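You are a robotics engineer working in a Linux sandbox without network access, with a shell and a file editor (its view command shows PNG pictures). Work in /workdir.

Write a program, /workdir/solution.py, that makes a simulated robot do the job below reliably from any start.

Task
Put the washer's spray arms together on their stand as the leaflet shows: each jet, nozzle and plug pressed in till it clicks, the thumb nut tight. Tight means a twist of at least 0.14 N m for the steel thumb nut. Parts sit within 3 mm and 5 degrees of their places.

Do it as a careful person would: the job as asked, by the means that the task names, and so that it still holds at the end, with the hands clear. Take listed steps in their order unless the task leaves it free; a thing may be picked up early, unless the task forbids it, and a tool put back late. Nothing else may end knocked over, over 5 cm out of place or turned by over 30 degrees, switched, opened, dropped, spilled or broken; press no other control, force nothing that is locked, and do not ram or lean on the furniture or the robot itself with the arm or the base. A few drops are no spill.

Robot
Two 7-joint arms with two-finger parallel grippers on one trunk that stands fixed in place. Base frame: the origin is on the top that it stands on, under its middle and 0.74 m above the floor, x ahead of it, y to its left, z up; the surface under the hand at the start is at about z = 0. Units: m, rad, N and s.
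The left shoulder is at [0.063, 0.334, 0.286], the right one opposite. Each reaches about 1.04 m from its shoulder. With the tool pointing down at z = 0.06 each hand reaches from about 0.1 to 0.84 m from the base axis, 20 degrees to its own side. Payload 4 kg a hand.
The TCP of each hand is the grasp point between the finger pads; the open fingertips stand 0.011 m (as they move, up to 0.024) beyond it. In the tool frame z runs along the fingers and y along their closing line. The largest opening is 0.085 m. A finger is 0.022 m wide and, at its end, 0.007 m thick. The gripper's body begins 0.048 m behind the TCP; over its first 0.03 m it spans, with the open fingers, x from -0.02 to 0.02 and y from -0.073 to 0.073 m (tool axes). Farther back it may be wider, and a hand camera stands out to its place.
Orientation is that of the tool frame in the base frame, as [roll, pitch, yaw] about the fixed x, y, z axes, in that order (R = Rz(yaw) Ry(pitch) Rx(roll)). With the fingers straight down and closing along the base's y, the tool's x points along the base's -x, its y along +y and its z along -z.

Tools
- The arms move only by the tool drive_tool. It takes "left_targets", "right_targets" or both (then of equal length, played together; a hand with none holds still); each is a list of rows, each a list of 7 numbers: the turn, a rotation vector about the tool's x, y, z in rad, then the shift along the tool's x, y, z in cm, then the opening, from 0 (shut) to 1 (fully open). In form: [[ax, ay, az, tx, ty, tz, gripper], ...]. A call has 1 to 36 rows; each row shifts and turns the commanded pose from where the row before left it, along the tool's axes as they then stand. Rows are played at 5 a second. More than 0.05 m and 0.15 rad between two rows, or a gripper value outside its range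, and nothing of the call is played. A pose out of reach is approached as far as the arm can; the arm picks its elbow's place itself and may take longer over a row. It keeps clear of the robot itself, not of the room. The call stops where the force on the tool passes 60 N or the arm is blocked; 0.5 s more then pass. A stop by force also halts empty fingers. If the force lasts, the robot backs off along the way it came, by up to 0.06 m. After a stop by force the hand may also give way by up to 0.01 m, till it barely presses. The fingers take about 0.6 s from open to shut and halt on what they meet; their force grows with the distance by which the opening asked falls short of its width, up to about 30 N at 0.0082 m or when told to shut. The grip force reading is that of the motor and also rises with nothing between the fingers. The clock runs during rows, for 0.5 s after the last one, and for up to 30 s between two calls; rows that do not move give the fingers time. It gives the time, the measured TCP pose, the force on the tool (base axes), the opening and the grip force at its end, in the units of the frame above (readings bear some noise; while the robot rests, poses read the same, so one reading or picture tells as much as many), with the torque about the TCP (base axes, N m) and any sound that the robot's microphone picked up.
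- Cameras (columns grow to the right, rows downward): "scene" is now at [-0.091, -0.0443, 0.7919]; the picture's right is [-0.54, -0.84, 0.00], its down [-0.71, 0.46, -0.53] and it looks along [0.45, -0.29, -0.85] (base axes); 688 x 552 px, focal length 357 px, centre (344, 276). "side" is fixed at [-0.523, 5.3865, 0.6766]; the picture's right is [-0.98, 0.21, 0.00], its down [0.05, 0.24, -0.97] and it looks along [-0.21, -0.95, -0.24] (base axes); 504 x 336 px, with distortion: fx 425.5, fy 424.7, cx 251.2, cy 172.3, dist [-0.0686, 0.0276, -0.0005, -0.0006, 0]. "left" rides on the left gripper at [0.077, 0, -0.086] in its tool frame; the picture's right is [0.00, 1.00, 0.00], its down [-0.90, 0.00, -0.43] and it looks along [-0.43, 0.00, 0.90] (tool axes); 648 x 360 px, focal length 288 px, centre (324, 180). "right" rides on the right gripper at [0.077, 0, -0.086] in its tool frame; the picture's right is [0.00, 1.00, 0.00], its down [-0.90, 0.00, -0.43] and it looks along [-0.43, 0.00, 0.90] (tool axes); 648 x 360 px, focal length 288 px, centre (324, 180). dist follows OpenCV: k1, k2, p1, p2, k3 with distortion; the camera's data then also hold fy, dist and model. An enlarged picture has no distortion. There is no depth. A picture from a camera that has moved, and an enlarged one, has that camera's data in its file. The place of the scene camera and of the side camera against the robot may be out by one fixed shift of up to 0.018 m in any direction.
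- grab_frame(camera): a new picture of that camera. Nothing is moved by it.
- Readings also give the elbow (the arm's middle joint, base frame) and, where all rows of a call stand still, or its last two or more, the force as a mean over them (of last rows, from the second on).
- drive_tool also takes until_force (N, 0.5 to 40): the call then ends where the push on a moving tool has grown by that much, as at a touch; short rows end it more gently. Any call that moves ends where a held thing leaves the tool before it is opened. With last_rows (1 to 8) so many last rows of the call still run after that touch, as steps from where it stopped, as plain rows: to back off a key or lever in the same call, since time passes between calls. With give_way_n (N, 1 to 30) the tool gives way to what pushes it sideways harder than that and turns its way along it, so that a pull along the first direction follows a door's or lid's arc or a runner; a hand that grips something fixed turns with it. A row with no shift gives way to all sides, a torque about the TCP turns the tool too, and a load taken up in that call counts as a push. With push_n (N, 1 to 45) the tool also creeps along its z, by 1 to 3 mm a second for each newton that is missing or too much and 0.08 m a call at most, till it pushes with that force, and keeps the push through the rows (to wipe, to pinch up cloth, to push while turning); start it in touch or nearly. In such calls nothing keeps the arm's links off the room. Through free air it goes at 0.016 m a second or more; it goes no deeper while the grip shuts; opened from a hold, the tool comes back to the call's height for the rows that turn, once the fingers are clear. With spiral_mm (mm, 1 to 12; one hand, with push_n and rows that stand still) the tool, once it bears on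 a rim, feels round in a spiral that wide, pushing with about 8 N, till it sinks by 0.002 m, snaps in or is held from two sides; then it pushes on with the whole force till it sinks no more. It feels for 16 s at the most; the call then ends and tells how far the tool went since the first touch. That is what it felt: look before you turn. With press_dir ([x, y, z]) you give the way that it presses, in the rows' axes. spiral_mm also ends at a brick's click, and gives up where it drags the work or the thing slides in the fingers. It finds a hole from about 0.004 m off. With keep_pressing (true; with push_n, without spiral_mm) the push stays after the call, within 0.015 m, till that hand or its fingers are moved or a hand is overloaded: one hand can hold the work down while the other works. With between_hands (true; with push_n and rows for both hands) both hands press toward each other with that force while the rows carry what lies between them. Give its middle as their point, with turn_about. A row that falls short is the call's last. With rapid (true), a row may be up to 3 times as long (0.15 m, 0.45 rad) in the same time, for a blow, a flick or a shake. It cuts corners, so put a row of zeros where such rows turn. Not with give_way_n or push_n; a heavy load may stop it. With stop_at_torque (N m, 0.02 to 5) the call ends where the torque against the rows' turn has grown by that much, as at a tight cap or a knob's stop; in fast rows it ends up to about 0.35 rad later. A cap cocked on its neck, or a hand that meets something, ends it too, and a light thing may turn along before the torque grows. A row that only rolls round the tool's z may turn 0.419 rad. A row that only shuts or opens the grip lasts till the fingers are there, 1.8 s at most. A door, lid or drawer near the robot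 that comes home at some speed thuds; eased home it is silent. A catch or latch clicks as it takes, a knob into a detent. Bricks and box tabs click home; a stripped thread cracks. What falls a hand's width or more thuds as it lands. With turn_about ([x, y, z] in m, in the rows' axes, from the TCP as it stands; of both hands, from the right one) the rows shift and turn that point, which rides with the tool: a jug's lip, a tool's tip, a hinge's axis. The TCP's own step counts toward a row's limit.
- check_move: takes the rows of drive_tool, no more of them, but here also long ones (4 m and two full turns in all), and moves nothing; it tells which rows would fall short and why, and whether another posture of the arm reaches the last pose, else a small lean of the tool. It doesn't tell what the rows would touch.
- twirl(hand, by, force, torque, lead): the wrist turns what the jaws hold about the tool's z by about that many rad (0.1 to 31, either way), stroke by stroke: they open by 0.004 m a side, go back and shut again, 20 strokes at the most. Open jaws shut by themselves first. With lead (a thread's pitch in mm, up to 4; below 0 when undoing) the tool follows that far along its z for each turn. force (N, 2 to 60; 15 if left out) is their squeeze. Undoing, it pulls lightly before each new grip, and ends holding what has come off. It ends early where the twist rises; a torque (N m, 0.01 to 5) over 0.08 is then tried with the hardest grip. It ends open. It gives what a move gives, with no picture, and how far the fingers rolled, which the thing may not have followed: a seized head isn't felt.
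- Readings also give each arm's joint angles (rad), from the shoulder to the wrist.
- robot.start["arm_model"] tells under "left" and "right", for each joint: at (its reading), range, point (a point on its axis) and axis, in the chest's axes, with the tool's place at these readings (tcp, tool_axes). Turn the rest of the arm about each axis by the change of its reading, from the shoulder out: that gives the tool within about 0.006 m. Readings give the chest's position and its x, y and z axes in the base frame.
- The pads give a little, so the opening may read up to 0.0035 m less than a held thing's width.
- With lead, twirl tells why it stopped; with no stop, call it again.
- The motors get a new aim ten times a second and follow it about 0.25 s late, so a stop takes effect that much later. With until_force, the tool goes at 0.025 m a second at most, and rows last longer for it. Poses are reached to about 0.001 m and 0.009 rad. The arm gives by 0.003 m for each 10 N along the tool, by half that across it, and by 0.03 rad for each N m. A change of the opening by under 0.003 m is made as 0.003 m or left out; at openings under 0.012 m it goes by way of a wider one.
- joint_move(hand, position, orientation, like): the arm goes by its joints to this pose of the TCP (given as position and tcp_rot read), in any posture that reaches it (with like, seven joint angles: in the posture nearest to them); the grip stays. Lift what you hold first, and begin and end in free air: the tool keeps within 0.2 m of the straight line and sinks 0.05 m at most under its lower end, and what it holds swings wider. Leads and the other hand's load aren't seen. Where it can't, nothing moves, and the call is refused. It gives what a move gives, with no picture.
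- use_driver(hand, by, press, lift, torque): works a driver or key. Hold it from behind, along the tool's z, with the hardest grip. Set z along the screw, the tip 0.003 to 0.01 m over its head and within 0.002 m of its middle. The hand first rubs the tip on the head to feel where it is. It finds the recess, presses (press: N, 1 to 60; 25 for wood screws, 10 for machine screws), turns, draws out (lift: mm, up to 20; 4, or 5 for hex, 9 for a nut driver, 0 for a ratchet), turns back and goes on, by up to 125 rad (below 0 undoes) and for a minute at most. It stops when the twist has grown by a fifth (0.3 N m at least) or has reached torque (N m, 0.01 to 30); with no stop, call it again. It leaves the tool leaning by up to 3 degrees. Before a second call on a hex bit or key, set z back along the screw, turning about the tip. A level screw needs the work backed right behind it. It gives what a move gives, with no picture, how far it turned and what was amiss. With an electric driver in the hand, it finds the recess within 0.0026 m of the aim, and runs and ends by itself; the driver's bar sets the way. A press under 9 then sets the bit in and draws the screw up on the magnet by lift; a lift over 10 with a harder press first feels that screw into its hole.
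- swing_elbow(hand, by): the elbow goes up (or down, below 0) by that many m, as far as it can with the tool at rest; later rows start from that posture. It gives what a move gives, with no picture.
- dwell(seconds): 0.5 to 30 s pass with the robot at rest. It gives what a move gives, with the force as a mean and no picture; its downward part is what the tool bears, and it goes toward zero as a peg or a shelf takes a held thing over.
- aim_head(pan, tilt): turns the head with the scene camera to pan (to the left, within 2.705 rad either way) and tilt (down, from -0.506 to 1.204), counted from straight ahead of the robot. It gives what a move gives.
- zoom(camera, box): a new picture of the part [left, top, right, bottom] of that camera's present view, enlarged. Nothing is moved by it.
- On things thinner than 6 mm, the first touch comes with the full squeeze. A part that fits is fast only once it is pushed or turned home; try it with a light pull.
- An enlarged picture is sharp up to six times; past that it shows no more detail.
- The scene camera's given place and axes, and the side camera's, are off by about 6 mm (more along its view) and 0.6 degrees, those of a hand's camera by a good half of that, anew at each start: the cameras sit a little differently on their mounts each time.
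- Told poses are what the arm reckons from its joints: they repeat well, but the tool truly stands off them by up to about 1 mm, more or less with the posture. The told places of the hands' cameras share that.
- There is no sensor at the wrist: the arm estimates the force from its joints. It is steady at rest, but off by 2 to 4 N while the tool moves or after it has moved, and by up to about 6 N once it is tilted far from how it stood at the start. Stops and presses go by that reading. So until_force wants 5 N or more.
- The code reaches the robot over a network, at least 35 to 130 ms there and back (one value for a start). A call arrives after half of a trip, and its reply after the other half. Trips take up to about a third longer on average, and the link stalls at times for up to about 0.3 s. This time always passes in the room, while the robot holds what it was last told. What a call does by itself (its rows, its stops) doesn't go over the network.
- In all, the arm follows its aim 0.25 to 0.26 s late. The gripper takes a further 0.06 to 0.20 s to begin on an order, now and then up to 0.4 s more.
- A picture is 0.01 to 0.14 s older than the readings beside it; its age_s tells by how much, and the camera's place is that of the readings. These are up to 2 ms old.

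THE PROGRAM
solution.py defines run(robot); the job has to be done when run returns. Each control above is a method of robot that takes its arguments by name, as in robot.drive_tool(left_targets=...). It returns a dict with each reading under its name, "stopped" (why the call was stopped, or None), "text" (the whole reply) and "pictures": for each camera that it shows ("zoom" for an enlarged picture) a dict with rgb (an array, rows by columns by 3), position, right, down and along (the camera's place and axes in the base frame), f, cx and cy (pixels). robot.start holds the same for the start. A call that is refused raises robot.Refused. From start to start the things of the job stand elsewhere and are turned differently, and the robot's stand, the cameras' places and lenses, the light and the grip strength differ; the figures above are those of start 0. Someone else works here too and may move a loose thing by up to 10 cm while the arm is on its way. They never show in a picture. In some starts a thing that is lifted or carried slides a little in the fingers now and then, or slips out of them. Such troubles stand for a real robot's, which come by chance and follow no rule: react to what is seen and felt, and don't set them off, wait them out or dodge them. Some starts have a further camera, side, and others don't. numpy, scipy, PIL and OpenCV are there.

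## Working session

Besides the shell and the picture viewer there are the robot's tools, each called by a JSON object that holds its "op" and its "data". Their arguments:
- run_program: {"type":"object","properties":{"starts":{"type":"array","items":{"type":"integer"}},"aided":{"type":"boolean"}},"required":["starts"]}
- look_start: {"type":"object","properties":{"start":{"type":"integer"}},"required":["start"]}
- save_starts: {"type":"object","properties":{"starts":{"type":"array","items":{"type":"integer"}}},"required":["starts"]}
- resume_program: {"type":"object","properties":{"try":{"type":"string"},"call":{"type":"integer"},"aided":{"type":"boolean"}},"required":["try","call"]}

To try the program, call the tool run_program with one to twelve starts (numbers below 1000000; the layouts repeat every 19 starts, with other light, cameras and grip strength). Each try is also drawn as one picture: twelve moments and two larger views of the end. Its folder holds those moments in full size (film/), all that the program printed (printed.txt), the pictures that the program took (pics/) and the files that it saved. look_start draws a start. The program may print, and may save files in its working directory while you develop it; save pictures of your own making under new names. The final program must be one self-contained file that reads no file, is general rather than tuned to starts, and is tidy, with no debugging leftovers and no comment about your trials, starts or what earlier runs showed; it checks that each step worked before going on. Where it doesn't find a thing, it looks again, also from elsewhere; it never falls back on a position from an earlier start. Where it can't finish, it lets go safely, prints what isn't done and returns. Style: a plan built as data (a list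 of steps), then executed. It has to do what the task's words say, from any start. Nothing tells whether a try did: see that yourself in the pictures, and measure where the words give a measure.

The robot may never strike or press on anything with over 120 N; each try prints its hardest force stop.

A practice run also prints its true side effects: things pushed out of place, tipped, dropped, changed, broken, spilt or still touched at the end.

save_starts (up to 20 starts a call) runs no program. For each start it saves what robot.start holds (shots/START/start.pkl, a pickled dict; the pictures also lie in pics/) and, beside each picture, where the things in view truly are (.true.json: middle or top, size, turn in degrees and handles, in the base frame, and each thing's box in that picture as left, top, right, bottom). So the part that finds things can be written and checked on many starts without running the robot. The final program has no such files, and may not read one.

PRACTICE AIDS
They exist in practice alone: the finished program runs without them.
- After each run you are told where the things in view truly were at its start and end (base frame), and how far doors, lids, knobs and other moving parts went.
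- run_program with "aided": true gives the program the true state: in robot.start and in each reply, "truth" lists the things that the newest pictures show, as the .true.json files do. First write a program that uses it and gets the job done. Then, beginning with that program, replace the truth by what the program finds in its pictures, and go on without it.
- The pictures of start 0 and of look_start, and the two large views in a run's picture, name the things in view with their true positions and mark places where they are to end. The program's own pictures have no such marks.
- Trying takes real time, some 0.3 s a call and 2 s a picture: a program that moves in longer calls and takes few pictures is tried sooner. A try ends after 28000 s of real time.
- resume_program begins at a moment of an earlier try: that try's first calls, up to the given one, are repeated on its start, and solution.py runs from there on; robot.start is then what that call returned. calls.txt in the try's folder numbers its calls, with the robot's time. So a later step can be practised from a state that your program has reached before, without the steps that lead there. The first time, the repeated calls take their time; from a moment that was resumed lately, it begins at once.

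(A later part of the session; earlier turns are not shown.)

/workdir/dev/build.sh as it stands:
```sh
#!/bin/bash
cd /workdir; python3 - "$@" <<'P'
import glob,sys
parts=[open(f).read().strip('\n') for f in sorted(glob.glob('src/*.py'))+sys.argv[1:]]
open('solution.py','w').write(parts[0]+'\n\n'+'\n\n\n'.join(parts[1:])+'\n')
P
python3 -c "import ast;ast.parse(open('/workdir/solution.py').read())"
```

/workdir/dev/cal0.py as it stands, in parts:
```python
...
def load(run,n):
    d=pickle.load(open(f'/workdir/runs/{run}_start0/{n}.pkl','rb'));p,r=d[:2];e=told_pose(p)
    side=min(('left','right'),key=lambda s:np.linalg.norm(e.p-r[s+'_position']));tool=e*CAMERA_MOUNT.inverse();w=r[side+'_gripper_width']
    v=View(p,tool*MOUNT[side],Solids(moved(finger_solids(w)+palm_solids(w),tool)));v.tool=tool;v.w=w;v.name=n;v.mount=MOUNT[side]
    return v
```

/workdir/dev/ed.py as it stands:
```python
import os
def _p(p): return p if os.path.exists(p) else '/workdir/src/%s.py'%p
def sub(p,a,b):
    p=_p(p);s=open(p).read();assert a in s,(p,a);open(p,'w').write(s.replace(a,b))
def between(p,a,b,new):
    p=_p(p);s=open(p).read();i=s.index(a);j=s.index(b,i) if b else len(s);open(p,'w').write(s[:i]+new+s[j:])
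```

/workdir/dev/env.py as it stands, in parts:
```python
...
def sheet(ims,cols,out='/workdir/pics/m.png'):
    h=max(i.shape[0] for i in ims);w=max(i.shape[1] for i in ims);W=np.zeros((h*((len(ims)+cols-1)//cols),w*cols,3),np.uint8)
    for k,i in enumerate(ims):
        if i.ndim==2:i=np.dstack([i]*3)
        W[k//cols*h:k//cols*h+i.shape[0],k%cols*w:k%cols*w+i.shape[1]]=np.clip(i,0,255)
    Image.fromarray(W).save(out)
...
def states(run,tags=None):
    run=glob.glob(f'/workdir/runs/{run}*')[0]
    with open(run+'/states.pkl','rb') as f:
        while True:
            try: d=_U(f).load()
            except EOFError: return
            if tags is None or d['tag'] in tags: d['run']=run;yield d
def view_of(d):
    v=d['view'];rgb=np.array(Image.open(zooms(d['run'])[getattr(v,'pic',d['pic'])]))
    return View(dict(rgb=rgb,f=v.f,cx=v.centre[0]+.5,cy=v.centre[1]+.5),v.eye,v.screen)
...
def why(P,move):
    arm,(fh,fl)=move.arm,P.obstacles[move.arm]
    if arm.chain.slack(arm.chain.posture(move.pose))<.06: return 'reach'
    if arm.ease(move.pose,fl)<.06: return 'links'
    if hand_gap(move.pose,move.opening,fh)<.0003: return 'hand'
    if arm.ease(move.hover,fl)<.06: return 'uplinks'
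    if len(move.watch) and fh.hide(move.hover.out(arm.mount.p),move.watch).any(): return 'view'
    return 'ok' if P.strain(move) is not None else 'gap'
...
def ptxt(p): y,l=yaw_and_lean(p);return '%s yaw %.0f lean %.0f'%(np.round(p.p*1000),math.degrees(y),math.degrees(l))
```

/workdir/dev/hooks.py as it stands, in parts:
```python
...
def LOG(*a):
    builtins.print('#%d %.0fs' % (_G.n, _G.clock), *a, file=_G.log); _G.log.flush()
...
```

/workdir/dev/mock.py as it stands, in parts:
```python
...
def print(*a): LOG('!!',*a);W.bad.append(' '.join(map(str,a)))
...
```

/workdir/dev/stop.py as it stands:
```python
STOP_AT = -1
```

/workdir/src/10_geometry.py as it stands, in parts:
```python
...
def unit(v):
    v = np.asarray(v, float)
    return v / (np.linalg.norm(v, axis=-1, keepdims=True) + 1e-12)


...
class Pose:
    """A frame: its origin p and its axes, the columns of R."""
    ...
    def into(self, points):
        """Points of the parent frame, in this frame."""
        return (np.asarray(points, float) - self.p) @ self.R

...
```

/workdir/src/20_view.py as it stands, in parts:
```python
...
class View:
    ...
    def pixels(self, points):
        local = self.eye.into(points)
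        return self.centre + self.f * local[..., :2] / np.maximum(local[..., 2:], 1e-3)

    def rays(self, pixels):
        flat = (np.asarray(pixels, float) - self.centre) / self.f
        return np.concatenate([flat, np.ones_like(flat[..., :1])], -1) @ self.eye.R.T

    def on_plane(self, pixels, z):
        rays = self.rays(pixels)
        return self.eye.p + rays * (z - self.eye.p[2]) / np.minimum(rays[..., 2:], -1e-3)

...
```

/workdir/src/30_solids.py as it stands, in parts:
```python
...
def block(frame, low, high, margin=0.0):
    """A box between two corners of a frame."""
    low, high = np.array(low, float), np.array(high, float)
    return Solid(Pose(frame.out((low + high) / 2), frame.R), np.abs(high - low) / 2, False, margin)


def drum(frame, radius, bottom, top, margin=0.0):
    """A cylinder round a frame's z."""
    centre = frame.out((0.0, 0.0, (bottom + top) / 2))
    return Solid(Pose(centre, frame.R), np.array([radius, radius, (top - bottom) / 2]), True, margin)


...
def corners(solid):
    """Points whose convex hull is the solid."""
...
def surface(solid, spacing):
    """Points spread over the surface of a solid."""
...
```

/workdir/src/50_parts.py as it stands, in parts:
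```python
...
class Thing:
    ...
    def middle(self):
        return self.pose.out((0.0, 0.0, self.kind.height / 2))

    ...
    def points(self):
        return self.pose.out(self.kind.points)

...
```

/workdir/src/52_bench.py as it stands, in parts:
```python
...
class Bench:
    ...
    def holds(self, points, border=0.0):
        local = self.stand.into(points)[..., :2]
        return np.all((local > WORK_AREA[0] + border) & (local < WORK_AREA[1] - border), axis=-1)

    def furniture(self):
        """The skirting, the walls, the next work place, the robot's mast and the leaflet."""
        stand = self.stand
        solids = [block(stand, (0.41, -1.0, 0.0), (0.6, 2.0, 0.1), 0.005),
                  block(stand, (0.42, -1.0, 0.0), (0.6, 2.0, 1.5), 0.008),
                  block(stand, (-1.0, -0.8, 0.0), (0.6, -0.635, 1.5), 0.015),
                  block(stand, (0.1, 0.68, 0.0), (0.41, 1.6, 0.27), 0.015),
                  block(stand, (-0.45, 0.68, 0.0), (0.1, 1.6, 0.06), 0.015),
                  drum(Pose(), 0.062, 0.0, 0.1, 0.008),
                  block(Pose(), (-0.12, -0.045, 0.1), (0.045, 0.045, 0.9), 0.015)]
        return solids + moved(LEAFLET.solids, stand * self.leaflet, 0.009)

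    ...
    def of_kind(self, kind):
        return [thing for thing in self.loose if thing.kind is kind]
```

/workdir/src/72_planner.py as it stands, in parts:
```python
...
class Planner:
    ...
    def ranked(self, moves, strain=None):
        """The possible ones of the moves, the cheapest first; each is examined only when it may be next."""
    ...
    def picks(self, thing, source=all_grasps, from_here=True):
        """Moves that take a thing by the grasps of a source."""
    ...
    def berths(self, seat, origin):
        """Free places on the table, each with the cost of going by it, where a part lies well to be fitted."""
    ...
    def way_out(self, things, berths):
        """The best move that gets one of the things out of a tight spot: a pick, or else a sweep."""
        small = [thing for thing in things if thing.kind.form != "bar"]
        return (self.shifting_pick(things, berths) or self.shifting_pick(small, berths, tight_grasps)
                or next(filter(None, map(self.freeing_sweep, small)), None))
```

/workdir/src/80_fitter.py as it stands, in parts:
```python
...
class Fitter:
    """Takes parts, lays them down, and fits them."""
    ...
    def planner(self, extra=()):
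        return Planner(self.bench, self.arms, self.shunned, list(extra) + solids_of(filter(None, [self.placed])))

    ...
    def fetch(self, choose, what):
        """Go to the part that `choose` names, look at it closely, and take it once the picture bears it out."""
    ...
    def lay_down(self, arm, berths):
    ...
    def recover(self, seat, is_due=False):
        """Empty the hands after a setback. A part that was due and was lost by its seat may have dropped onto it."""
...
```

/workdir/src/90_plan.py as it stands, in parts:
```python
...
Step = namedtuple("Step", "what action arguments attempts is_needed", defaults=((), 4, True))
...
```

```bash
cd /workdir; ls shots/14/pics; python - <<'E'
exec(open('dev/env.py').read())
T=json.load(open(glob.glob('shots/14/pics/*scene*.true.json')[0]))
for t in (T if isinstance(T,list) else T['things']):
    if 'jet' in t['name'] or 'plug' in t['name']: print(t)
ims=[]
for d in states('039_start14',('survey',)):
    v=view_of(d);px=v.pixels(np.array([0.062,-0.071,0.008]))
    if v.holds(px): im=np.clip(v.rgb*1.3,0,255).astype(np.uint8);cv2.circle(im,tuple(int(x) for x in px),18,(255,0,255));ims.append(im)
print(len(ims));ims.append(np.array(Image.open(glob.glob('shots/14/pics/*scene.png')[0]).convert('RGB'))[150:510,:648]);sheet(ims[-4:],2)
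E
```

```text
000_left.json
000_left.png
000_left.true.json
000_right.json
000_right.png
000_right.true.json
000_scene.json
000_scene.png
000_scene.true.json
000_side.json
000_side.png
000_side.true.json
{'name': 'blue wash jet', 'centre': [0.174, 0.049, 0.009], 'size': [0.017, 0.017, 0.025], 'yaw': 145.0, 'tilt': 90, 'foot_top_z': [0.0, 0.017], 'box': [255, 357, 263, 368]}
{'name': 'blue wash jet', 'centre': [0.229, -0.292, 0.009], 'size': [0.017, 0.017, 0.025], 'yaw': 87.0, 'tilt': 90, 'foot_top_z': [0.0, 0.017], 'box': [361, 284, 370, 291]}
{'name': 'blue wash jet', 'centre': [0.148, 0.116, 0.009], 'size': [0.017, 0.017, 0.025], 'yaw': -150.0, 'tilt': 90, 'foot_top_z': [0.0, 0.017], 'box': [231, 380, 241, 389]}
{'name': 'blue wash jet', 'centre': [0.061, -0.064, 0.009], 'size': [0.017, 0.017, 0.025], 'yaw': 90.0, 'tilt': 90, 'foot_top_z': [0.0, 0.017], 'box': [314, 376, 325, 385]}
{'name': 'orange wash jet', 'centre': [0.397, -0.156, 0.009], 'size': [0.017, 0.017, 0.025], 'yaw': -74.0, 'tilt': 90, 'foot_top_z': [0.0, 0.017], 'box': [293, 259, 301, 267]}
{'name': 'orange wash jet', 'centre': [0.347, 0.101, 0.009], 'size': [0.017, 0.017, 0.025], 'yaw': -39.0, 'tilt': 90, 'foot_top_z': [0.0, 0.017], 'box': [213, 310, 221, 320]}
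2
```

View /workdir/pics/m.png

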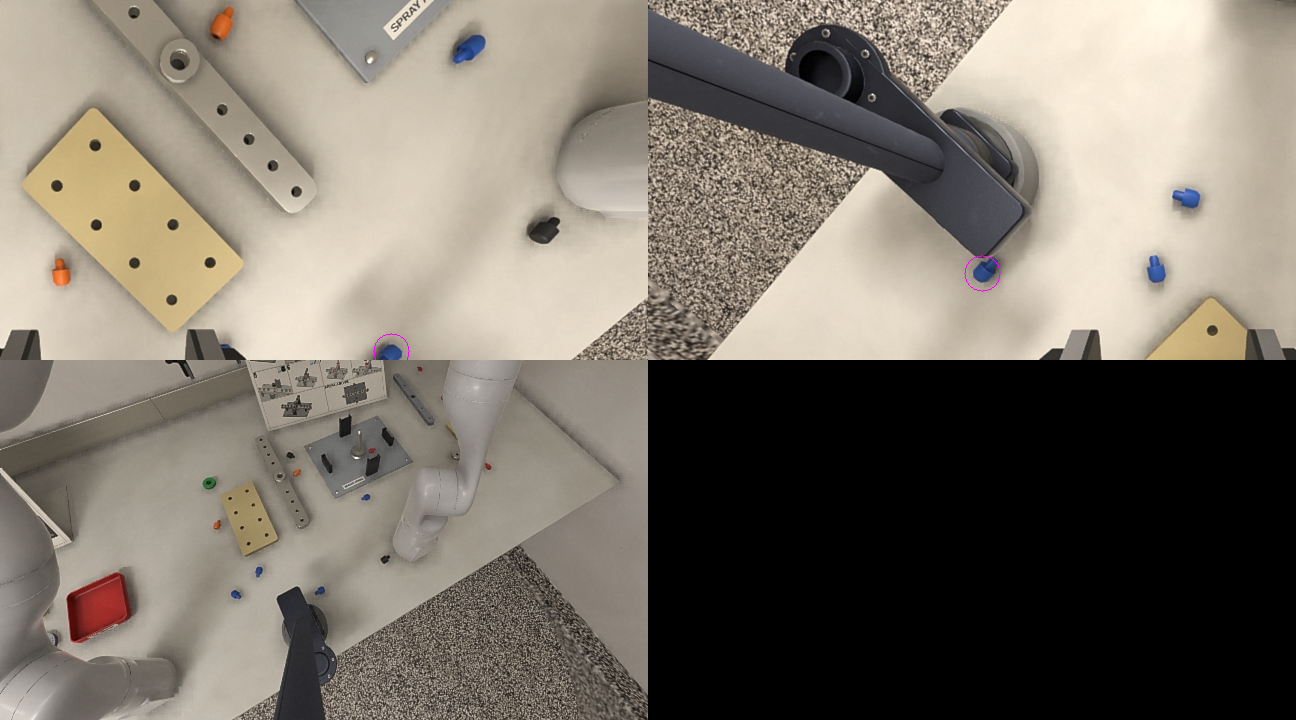

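```bash
cd /workdir; cat > /tmp/t.py <<'E'
exec(open('dev/env.py').read())
ims=[]
for s in range(7,19):
  for d in states('039_start%d/'%s if False else '039_start%d'%s,('survey',)):
    v=d['view'];px=v.pixels(np.array([[0.0,0,0.0],[0.05,0,.1]]))
    if v.holds(px,25).all() and v.eye.into(np.zeros(3))[2]>0: ims.append((s,d))
print([(s,d['pic'],np.round(d['view'].eye.p,2)) for s,d in ims])
out=[]
for s,d in ims[:6]:
    v=view_of(d);im=np.clip(v.rgb*1.5,0,255).astype(np.uint8)
    for sol in (drum(Pose(),0.062,0,.1),block(Pose(), (-0.12, -0.045, 0.1), (0.045, 0.045, 0.9))):
        for u,w in v.pixels(surface(sol,.004) if False else corners(sol)): cv2.circle(im,(int(np.clip(u,-9,999)),int(np.clip(w,-9,999))),1,(255,0,255))
    out.append(im)
sheet(out,2)
E
python /tmp/t.py
```

```text
[(7, 12, array([ 0.15, -0.  ,  0.45])), (7, 12, array([ 0.15, -0.  ,  0.45])), (8, 12, array([ 0.15, -0.13,  0.45])), (9, 16, array([0.15, 0.12, 0.46])), (10, 12, array([0.27, 0.23, 0.45])), (10, 24, array([ 0.14, -0.02,  0.45])), (11, 12, array([ 0.15, -0.12,  0.44])), (11, 20, array([0.27, 0.23, 0.44])), (12, 14, array([ 0.15, -0.  ,  0.45])), (12, 14, array([ 0.15, -0.  ,  0.45])), (13, 12, array([ 0.15, -0.12,  0.46])), (14, 14, array([0.15, 0.1 , 0.45])), (15, 12, array([ 0.15, -0.12,  0.45])), (16, 12, array([ 0.15, -0.  ,  0.45])), (16, 12, array([ 0.15, -0.  ,  0.45])), (17, 12, array([ 0.38, -0.03,  0.46])), (18, 12, array([ 0.15, -0.13,  0.44]))]
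```

View /workdir/pics/m.png

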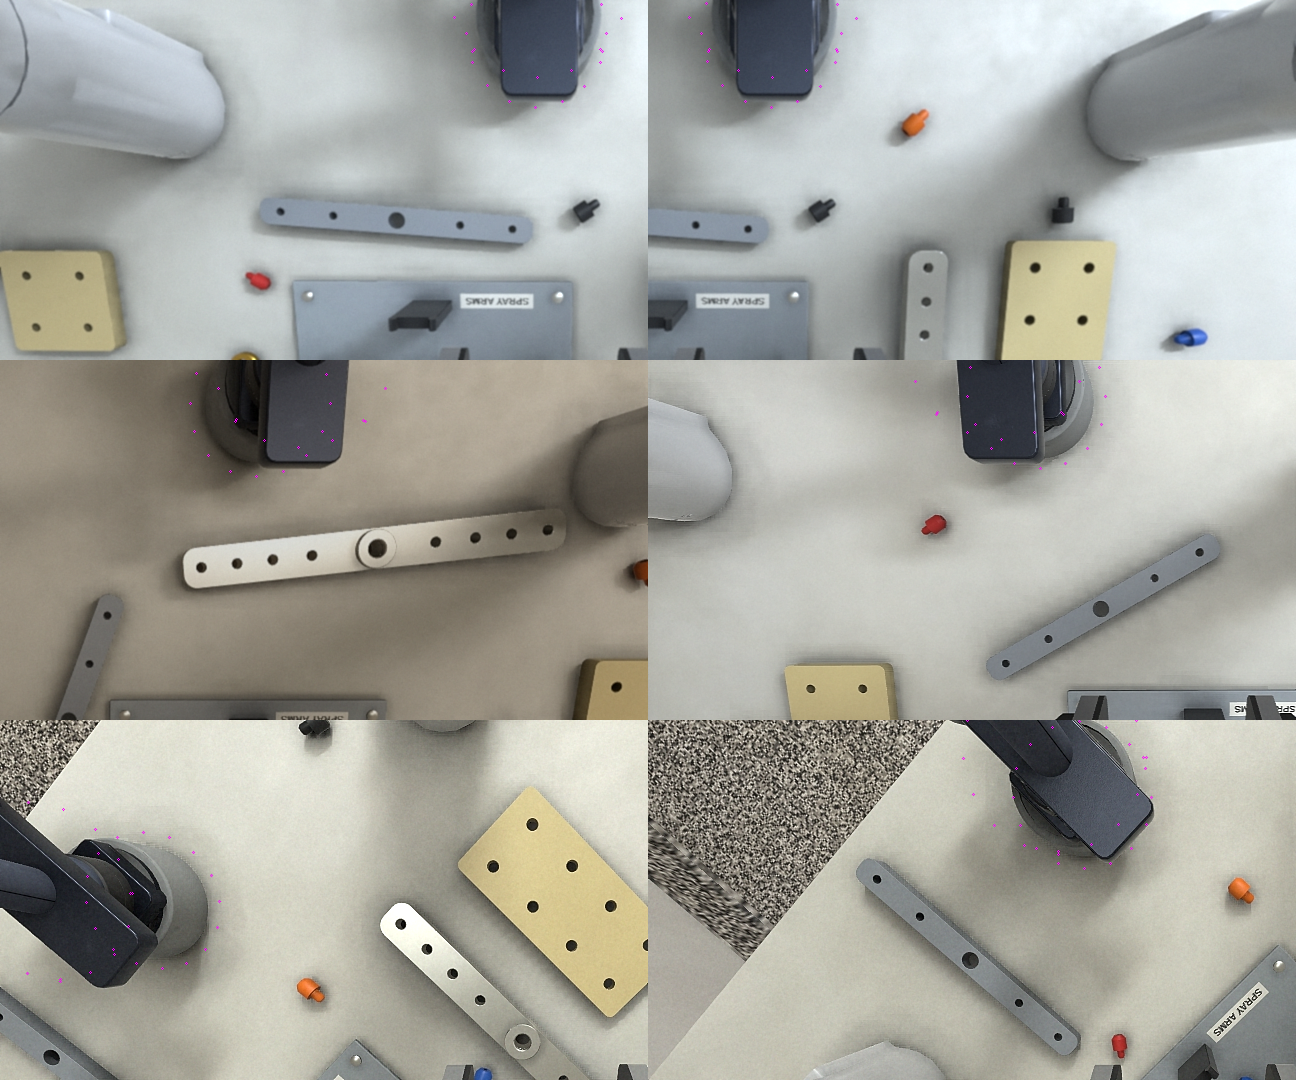

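```bash
cd /workdir; cat > /tmp/t.py <<'E'
exec(open('dev/env.py').read())
V=[]
for s in range(7,19):
  for d in states('039_start%d'%s,('survey',)):
    v=d['view'];px=v.pixels(np.array([[0.0,0,0.0],[0.05,0,.1]]))
    if v.holds(px,25).all() and v.eye.into(np.zeros(3))[2]>0: V.append((s,d))
def tri(obs):
    A=np.zeros((3,3));b=np.zeros(3)
    for k,px in obs:
        v=V[k][1]['view'];r=unit(v.rays(np.array(px,float)));M=np.eye(3)-np.outer(r,r);A+=M;b+=M@v.eye.p
    p=np.linalg.solve(A,b);return p,[np.round(V[k][1]['view'].pixels(p)-px) for k,px in obs]
print(tri([(0,(501,94)),(2,(266,101)),(3,(317,98))]));print(tri([(0,(578,94)),(2,(343,101)),(3,(393,99))]))
for k,px in ((0,(477,15)),(0,(601,15)),(2,(204,50)),(3,(446,45)),(4,(208,190))): print(V[k][1]['view'].on_plane(np.array(px,float),0))
out=[]
for k in (11,7,15,4):
    v=view_of(V[k][1]);im=np.clip(v.rgb*1.8,0,255).astype(np.uint8);out.append(im)
sheet(out,2)
E
python /tmp/t.py;  tail -n +15 /tmp/mock/all0.txt
```

```text
(array([ 0.074, -0.025,  0.107]), [array([ 1., -0.]), array([-1.,  3.]), array([-1., -3.])])
(array([0.074, 0.029, 0.106]), [array([1., 0.]), array([-1.,  3.]), array([-1., -3.])])
[-0.015 -0.052  0.   ]
[-0.015  0.057  0.   ]
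[ 0.006 -0.049  0.   ]
[0.007 0.051 0.   ]
[0.041 0.03  0.   ]
15 0 OK calls 484 clock 914 cpu 117 slips 0 moves 4 {}
16 0 OK calls 441 clock 826 cpu 112 slips 2 moves 2 {}
```

View /workdir/pics/m.png

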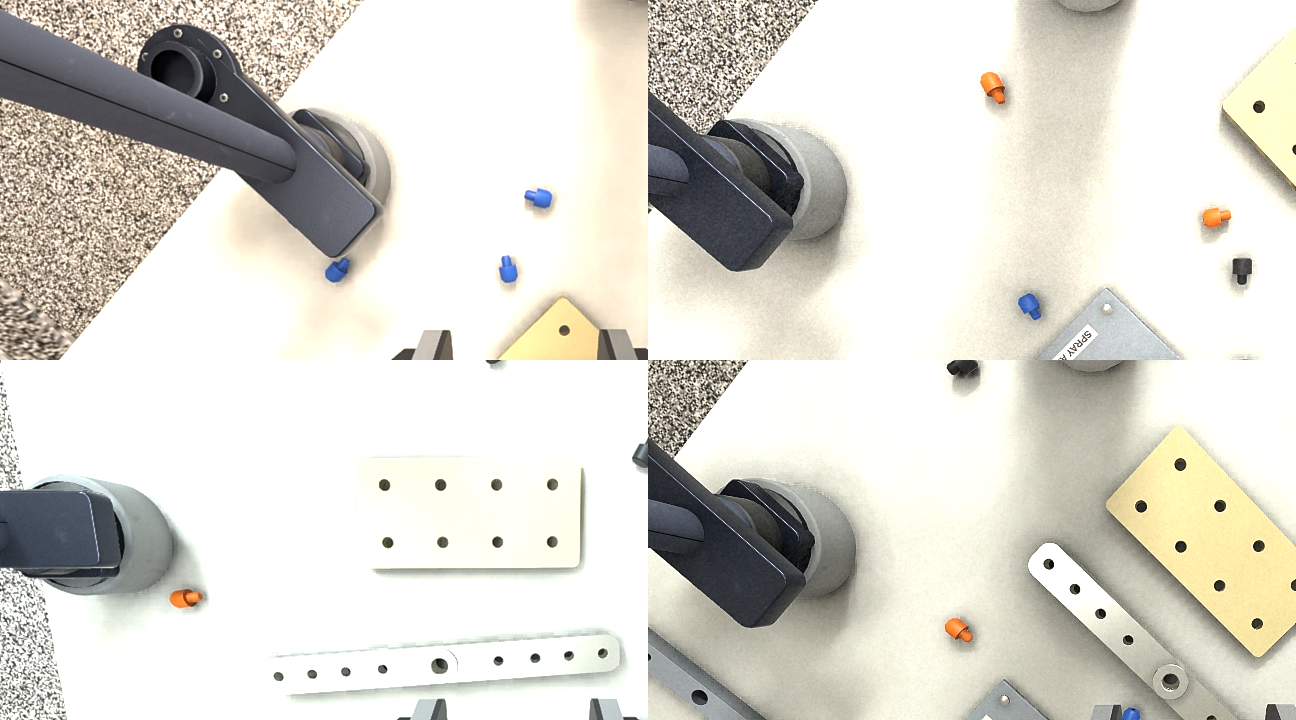

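```bash
cd /workdir; cat > /tmp/t.py <<'E'
exec(open('dev/env.py').read())
V=[]
for s in range(7,19):
  for d in states('039_start%d'%s,('survey',)):
    v=d['view'];px=v.pixels(np.array([[0.0,0,0.0],[0.05,0,.1]]))
    if v.holds(px,25).all() and v.eye.into(np.zeros(3))[2]>0: V.append((s,d))
def tri(obs):
    A=np.zeros((3,3));b=np.zeros(3)
    for k,px in obs:
        v=V[k][1]['view'];r=unit(v.rays(np.array(px,float)));M=np.eye(3)-np.outer(r,r);A+=M;b+=M@v.eye.p
    p=np.linalg.solve(A,b);return p,[np.round(V[k][1]['view'].pixels(p)-px) for k,px in obs]
out=[]
for k in (0,11,15,4):
    v=view_of(V[k][1]);im=np.clip(v.rgb*2.2,0,255).astype(np.uint8);u,w=v.pixels(np.array([.02,0,.08]));x0=int(np.clip(u-110,0,428));y0=int(np.clip(w-80,0,200));print(k,x0,y0,v.eye.p)
    im=cv2.resize(im[y0:y0+160,x0:x0+220],None,fx=3,fy=3,interpolation=cv2.INTER_CUBIC);out.append(im)
sheet(out,2)
E
python /tmp/t.py
```

```text
0 427 0 [ 0.151 -0.003  0.453]
11 205 103 [0.147 0.105 0.453]
15 0 90 [ 0.378 -0.028  0.456]
4 0 114 [0.267 0.228 0.452]
```

View /workdir/pics/m.png

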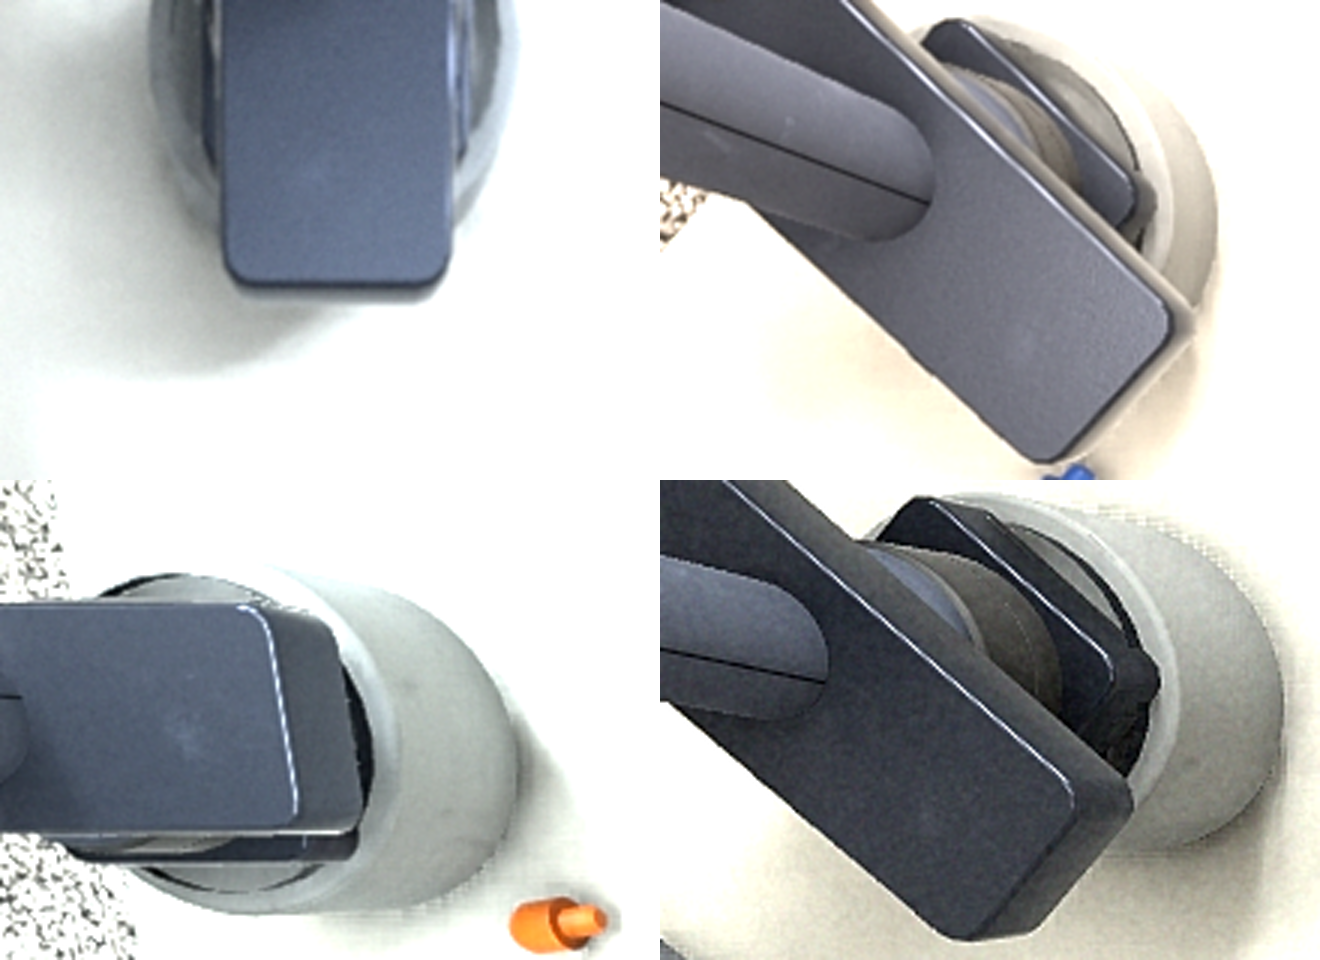

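```bash
cd /workdir; python - <<'E'
s=open('/tmp/t.py').read().split('out=[]')[0]
exec(s)
print(tri([(0,(501.7,94.7)),(11,(333.3,259.7)),(4,(100,270.7)),(15,(99.3,206.7))]))
print(tri([(0,(577,94.7)),(11,(378.3,210.3)),(4,(140.7,219)),(15,(89.3,131.7))]))
print(tri([(4,(160,228)),(15,(111.7,136.7))]))
for k,px in ((15,(172.3,180)),(4,(207.7,185)),(11,(391,178))): print(np.linalg.norm(V[k][1]['view'].on_plane(np.array(px,float),0)))
for z in (.04,.06,.08,.1): print(z,[V[k][1]['view'].on_plane(np.array(px,float),z) for k,px in ((15,(133,180)),(4,(173,183)))])
for z in (.12,.14,.16): print(z,[V[k][1]['view'].on_plane(np.array(px,float),z) for k,px in ((11,(296,163)),(11,(282,183)),(11,(282,140)))])
for s in (17,): 
    b=next(states('039_start%d'%s,('surveyed',)))['scout'].bench
for s in range(0,19):
    b=next(states('021_start0' if s==0 else '038_start%d'%s if s<7 else '039_start%d'%s,('surveyed',)))['scout'].bench
    print(s,[(t.kind.name[:6],np.round(t.middle[:2]*1000)) for t in b.loose if np.linalg.norm(t.points[:,:2],axis=1).min()<.14 or min(np.linalg.norm(t.points[:,:2]-(.06,y),axis=1).min() for y in (.33,-.33))<.1])
E
```

```text
(array([ 0.074, -0.025,  0.108]), [array([-1., -2.]), array([-0.,  1.]), array([-2.,  1.]), array([ 3., -3.])])
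(array([0.074, 0.026, 0.108]), [array([-2., -2.]), array([ 1., -1.]), array([-0.,  2.]), array([ 0., -3.])])
(array([0.079, 0.023, 0.094]), [array([-2., -0.]), array([ 2., -0.])])
0.04849493301244639
0.050685467757443925
0.050093668033856203
0.04 [array([ 0.044, -0.005,  0.04 ]), array([0.036, 0.031, 0.04 ])]
0.06 [array([ 0.06 , -0.006,  0.06 ]), array([0.047, 0.041, 0.06 ])]
0.08 [array([ 0.076, -0.007,  0.08 ]), array([0.059, 0.05 , 0.08 ])]
0.1 [array([ 0.092, -0.008,  0.1  ]), array([0.07, 0.06, 0.1 ])]
0.12 [array([0.015, 0.012, 0.12 ]), array([ 0.017, -0.005,  0.12 ]), array([-0.001,  0.017,  0.12 ])]
0.14 [array([0.023, 0.018, 0.14 ]), array([0.025, 0.002, 0.14 ]), array([0.008, 0.023, 0.14 ])]
0.16 [array([0.031, 0.024, 0.16 ]), array([0.033, 0.009, 0.16 ]), array([0.017, 0.028, 0.16 ])]
0 []
1 [('red no', array([  81., -428.])), ('orange', array([ 32., 135.])), ('blue j', array([85., 70.]))]
2 [('blue j', array([151.,  41.])), ('black ', array([ 83., 231.]))]
3 []
4 [('blue j', array([134., -20.])), ('red no', array([ 109., -405.]))]
5 [('red no', array([  46., -427.]))]
6 []
7 [('orange', array([ 79., 125.])), ('black ', array([158., 269.]))]
8 [('wash a', array([126., 102.])), ('orange', array([142., 359.]))]
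9 [('red no', array([111., -97.])), ('wash a', array([293., 368.]))]
10 []
11 [('red no', array([ 104., -269.]))]
12 [('thumb ', array([ 152., -382.])), ('blue j', array([ 96., -53.]))]
13 [('wash a', array([262., -22.])), ('red no', array([  54., -414.]))]
14 [('black ', array([  51., -244.])), ('blue j', array([ 62., -71.]))]
15 [('brass ', array([ 169., -314.])), ('orange', array([149., 289.]))]
16 [('wash a', array([ 173., -112.])), ('bearin', array([109., 234.])), ('rinse ', array([ 269., -375.]))]
17 [('orange', array([ 56., -56.]))]
18 [('rinse ', array([ 225., -235.]))]
```

```bash
cd /workdir; python - <<'E'
exec(open('dev/ed.py').read())
sub('52_bench','''                  drum(Pose(), 0.062, 0.0, 0.1, 0.008),
                  block(Pose(), (-0.12, -0.045, 0.1), (0.045, 0.045, 0.9), 0.015)]''','''                  drum(Pose(), 0.051, 0.0, 0.09, 0.003),
                  block(Pose(), (-0.16, -0.028, 0.085), (0.079, 0.028, 0.111), 0.004),
                  block(Pose(), (-0.12, -0.02, 0.1), (0.02, 0.02, 0.6), 0.02),
                  block(Pose(), (-0.12, -0.045, 0.6), (0.045, 0.045, 0.9), 0.015)]''')
E
cat > /tmp/t.py <<'E'
exec(open('dev/env.py').read())
def fit_of(s):
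    sc=next(states('021_start0' if s==0 else '038_start%d'%s if s<7 else '039_start%d'%s,('surveyed',)))['scout'];f=Fitter(sc.bench,sc.arms,sc)
    for a in sc.arms: a.is_calibrated=True
    return f
for s in (1,12,14,17):
    f=fit_of(s);b=f.bench;P=f.planner();t=min(b.loose,key=lambda t:np.linalg.norm(t.middle))
    print(s,t.kind.name,t.middle,t.axis)
    print(Counter((m.arm.side,why(P,m)) for m in P.picks(t)))
    for m in itertools.islice(P.ranked(P.picks(t)),4): print('  ',m.arm.side,'%.2f'%m.cost,ptxt(m.pose),'w %.0f'%(1000*m.grasp.width))
E
python /tmp/t.py;  tail -n +17 /tmp/mock/all0.txt
```

```text
1 blue jet [0.085 0.07  0.008] [0.344 0.939 0.001]
Counter({('left', 'reach'): 264, ('right', 'reach'): 184, ('right', 'links'): 108, ('left', 'links'): 80, ('right', 'ok'): 51, ('right', 'hand'): 16, ('left', 'hand'): 12, ('left', 'ok'): 9, ('left', 'gap'): 7, ('right', 'gap'): 7, ('right', 'uplinks'): 6})
   left 1.99 [90. 62. 27.] yaw -20 lean -39 w 25
   right 2.00 [87. 74. 28.] yaw 58 lean -30 w 17
   right 2.10 [88. 75. 27.] yaw 58 lean -39 w 17
   right 2.22 [87. 74. 28.] yaw 58 lean -30 w 17
12 blue jet [ 0.096 -0.053  0.008] [-0.927  0.376  0.002]
Counter({('right', 'reach'): 170, ('left', 'links'): 160, ('right', 'links'): 134, ('left', 'reach'): 88, ('left', 'ok'): 80, ('left', 'hand'): 38, ('right', 'hand'): 34, ('right', 'ok'): 24, ('right', 'uplinks'): 10, ('left', 'gap'): 6})
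   left 1.03 [103. -56.  28.] yaw -22 lean -15 w 17
   left 1.29 [104. -56.  28.] yaw 158 lean 30 w 17
   left 1.56 [105. -57.  27.] yaw 158 lean 38 w 17
   left 1.59 [104. -56.  28.] yaw 158 lean 30 w 17
14 blue jet [ 0.062 -0.071  0.008] [ 0.015 -1.    -0.001]
Counter({('right', 'reach'): 298, ('left', 'reach'): 212, ('left', 'links'): 132, ('right', 'links'): 58, ('right', 'hand'): 12, ('left', 'hand'): 12, ('left', 'gap'): 8, ('left', 'ok'): 8, ('right', 'gap'): 2, ('right', 'ok'): 2})
   right 2.47 [ 70. -65.  27.] yaw 1 lean -39 w 25
   left 2.52 [ 70. -65.  27.] yaw 1 lean -39 w 25
   left 2.79 [ 71. -65.  26.] yaw -179 lean 46 w 25
   left 2.83 [ 69. -65.  27.] yaw -179 lean 38 w 25
17 orange jet [ 0.056 -0.056  0.008] [-0.989 -0.148 -0.001]
Counter({('right', 'reach'): 230, ('left', 'links'): 176, ('right', 'hand'): 84, ('left', 'reach'): 80, ('left', 'hand'): 74, ('right', 'links'): 42, ('left', 'gap'): 22, ('left', 'ok'): 20, ('right', 'gap'): 9, ('right', 'ok'): 7})
   left 2.73 [ 66. -56.  27.] yaw -3 lean -39 w 17
   right 2.74 [ 66. -56.  27.] yaw -3 lean -39 w 17
   left 2.80 [ 68. -56.  26.] yaw 177 lean 46 w 17
   left 3.00 [ 66. -58.  27.] yaw -13 lean -39 w 17
```

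```bash
cd /workdir; for s in 1 2 3 4 5 6; do echo "== $s"; grep -B1 " search " runs/038_start$s/log.txt | grep -v '^--' | cut -c1-110 | grep -A1 -v "slipped\| search " | grep search; done; cat > dev/near.py <<'E'
def _near(job):
    f, b = job.fitter, job.fitter.bench
    def d(t): return min(np.linalg.norm(t.points[:, :2], axis=1).min() - .12, *(np.linalg.norm(t.points[:, :2] - (.06, y), axis=1).min() - .09 for y in (.33, -.33)))
    for t in [t for t in b.loose if d(t) < 0 and t.kind.form != 'bar']:
        seat = next(s for s in job.seats.values() if s.kind is t.kind); job.seat = seat
        LOG('NEAR', t.kind.name, t.middle * 1000); berths = f.planner().berths(seat, t.middle)
        for _ in range(3):
            try:
                f.recover(seat)
                near = lambda: [o for o in b.of_kind(t.kind) if np.linalg.norm(o.middle - t.middle) < .11 and d(o) < .05]
                f.lay_down(f.fetch(lambda: f.planner().way_out(near(), berths), 'it'), berths); break
            except Setback as e: print(e)
PLAN = PLAN[:2] + [Step('near', _near)]
E
sed -i 's/STOP_AT = -1/STOP_AT = None/' dev/stop.py; dev/build.sh dev/hooks.py dev/stop.py dev/near.py; tail -n +17 /tmp/mock/all0.txt
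```

```text
== 1
#80 277s  search blue jet 4 [ 0.4 -0.2  0. ]
== 2
== 3
#248 477s  search blue jet 2 [ 0.5 -0.1  0. ]
#260 513s  search blue jet 2 [ 0.5 -0.1  0. ]
#277 561s  search blue jet 2 [ 0.5 -0.1  0. ]
#294 621s  search blue jet 2 [ 0.5 -0.   0. ]
#306 656s  search blue jet 2 [ 0.5 -0.   0. ]
#323 713s  search blue jet 2 [0.5 0.  0. ]
#340 767s  search blue jet 2 [0.5 0.1 0. ]
#352 815s  search blue jet 2 [0.5 0.1 0. ]
#364 850s  search blue jet 2 [0.5 0.1 0. ]
#376 886s  search blue jet 2 [0.6 0.1 0. ]
#388 924s  search blue jet 2 [0.6 0.2 0. ]
#400 960s  search blue jet 2 [0.6 0.2 0. ]
#412 1010s  search blue jet 2 [0.7 0.2 0. ]
#424 1043s  search blue jet 2 [0.7 0.2 0. ]
#436 1077s  search blue jet 2 [0.7 0.3 0. ]
#449 1118s  search blue jet 2 [0.7 0.3 0. ]
#461 1154s  search blue jet 2 [0.7 0.3 0. ]
#473 1204s  search blue jet 2 [0.7 0.2 0. ]
#485 1238s  search blue jet 2 [0.7 0.2 0. ]
#497 1274s  search blue jet 2 [0.7 0.2 0. ]
#509 1312s  search blue jet 2 [0.7 0.1 0. ]
#521 1348s  search blue jet 2 [0.7 0.1 0. ]
#534 1408s  search blue jet 2 [0.7 0.1 0. ]
#546 1446s  search blue jet 2 [0.7 0.1 0. ]
#558 1478s  search blue jet 2 [0.7 0.1 0. ]
#570 1512s  search blue jet 2 [0.7 0.2 0. ]
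#582 1543s  search blue jet 2 [0.7 0.2 0. ]
#594 1589s  search blue jet 2 [0.7 0.2 0. ]
#606 1625s  search blue jet 2 [0.7 0.3 0. ]
#622 1689s  search blue jet 2 [0.7 0.3 0. ]
#634 1740s  search blue jet 2 [0.6 0.3 0. ]
#649 1805s  search blue jet 2 [0.7 0.3 0. ]
#661 1847s  search blue jet 2 [0.6 0.3 0. ]
#673 1889s  search blue jet 2 [0.7 0.3 0. ]
#685 1930s  search blue jet 2 [0.6 0.3 0. ]
#697 1977s  search blue jet 2 [0.7 0.3 0. ]
#709 2042s  search blue jet 2 [0.6 0.3 0. ]
#721 2095s  search blue jet 2 [0.6 0.3 0. ]
#733 2148s  search blue jet 2 [0.6 0.3 0. ]
#745 2200s  search blue jet 2 [0.6 0.3 0. ]
#757 2253s  search blue jet 2 [0.6 0.3 0. ]
#769 2321s  search blue jet 2 [0.6 0.3 0. ]
#781 2370s  search blue jet 2 [0.6 0.3 0. ]
#793 2420s  search blue jet 2 [0.6 0.3 0. ]
#805 2465s  search blue jet 2 [0.6 0.3 0. ]
#817 2510s  search blue jet 2 [0.6 0.3 0. ]
#829 2569s  search blue jet 2 [0.6 0.3 0. ]
#841 2617s  search blue jet 2 [0.6 0.3 0. ]
#853 2659s  search blue jet 2 [0.6 0.3 0. ]
#865 2702s  search blue jet 2 [0.6 0.3 0. ]
#877 2746s  search blue jet 2 [0.6 0.3 0. ]
#889 2804s  search blue jet 2 [0.6 0.3 0. ]
#901 2848s  search blue jet 2 [0.6 0.3 0. ]
#913 2894s  search blue jet 2 [0.6 0.3 0. ]
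#925 2940s  search blue jet 2 [0.6 0.3 0. ]
== 4
#74 227s  search bearing ring 2 None
== 5
#1021 1700s  search red nozzle 2 None
== 6
#391 676s  search orange jet 2 [ 0.4 -0.3  0. ]
#1016 1463s  search thumb nut 1 [ 0.4 -0.5  0.1]
#1022 1478s  search thumb nut 1 None
```

```bash
sleep 20; tail -n +17 /tmp/mock/all0.txt; pgrep -fa mock.py | head; tail -5 /tmp/mock/17_0.log /tmp/mock/18_0.log
```

```text
17 0 OK calls 454 clock 878 cpu 112 slips 1 moves 1 {}
18 0 OK calls 512 clock 902 cpu 110 slips 2 moves 3 {}

real	20m8.920s
user	38m27.059s
sys	0m3.718stail: option used in invalid context -- 5
```

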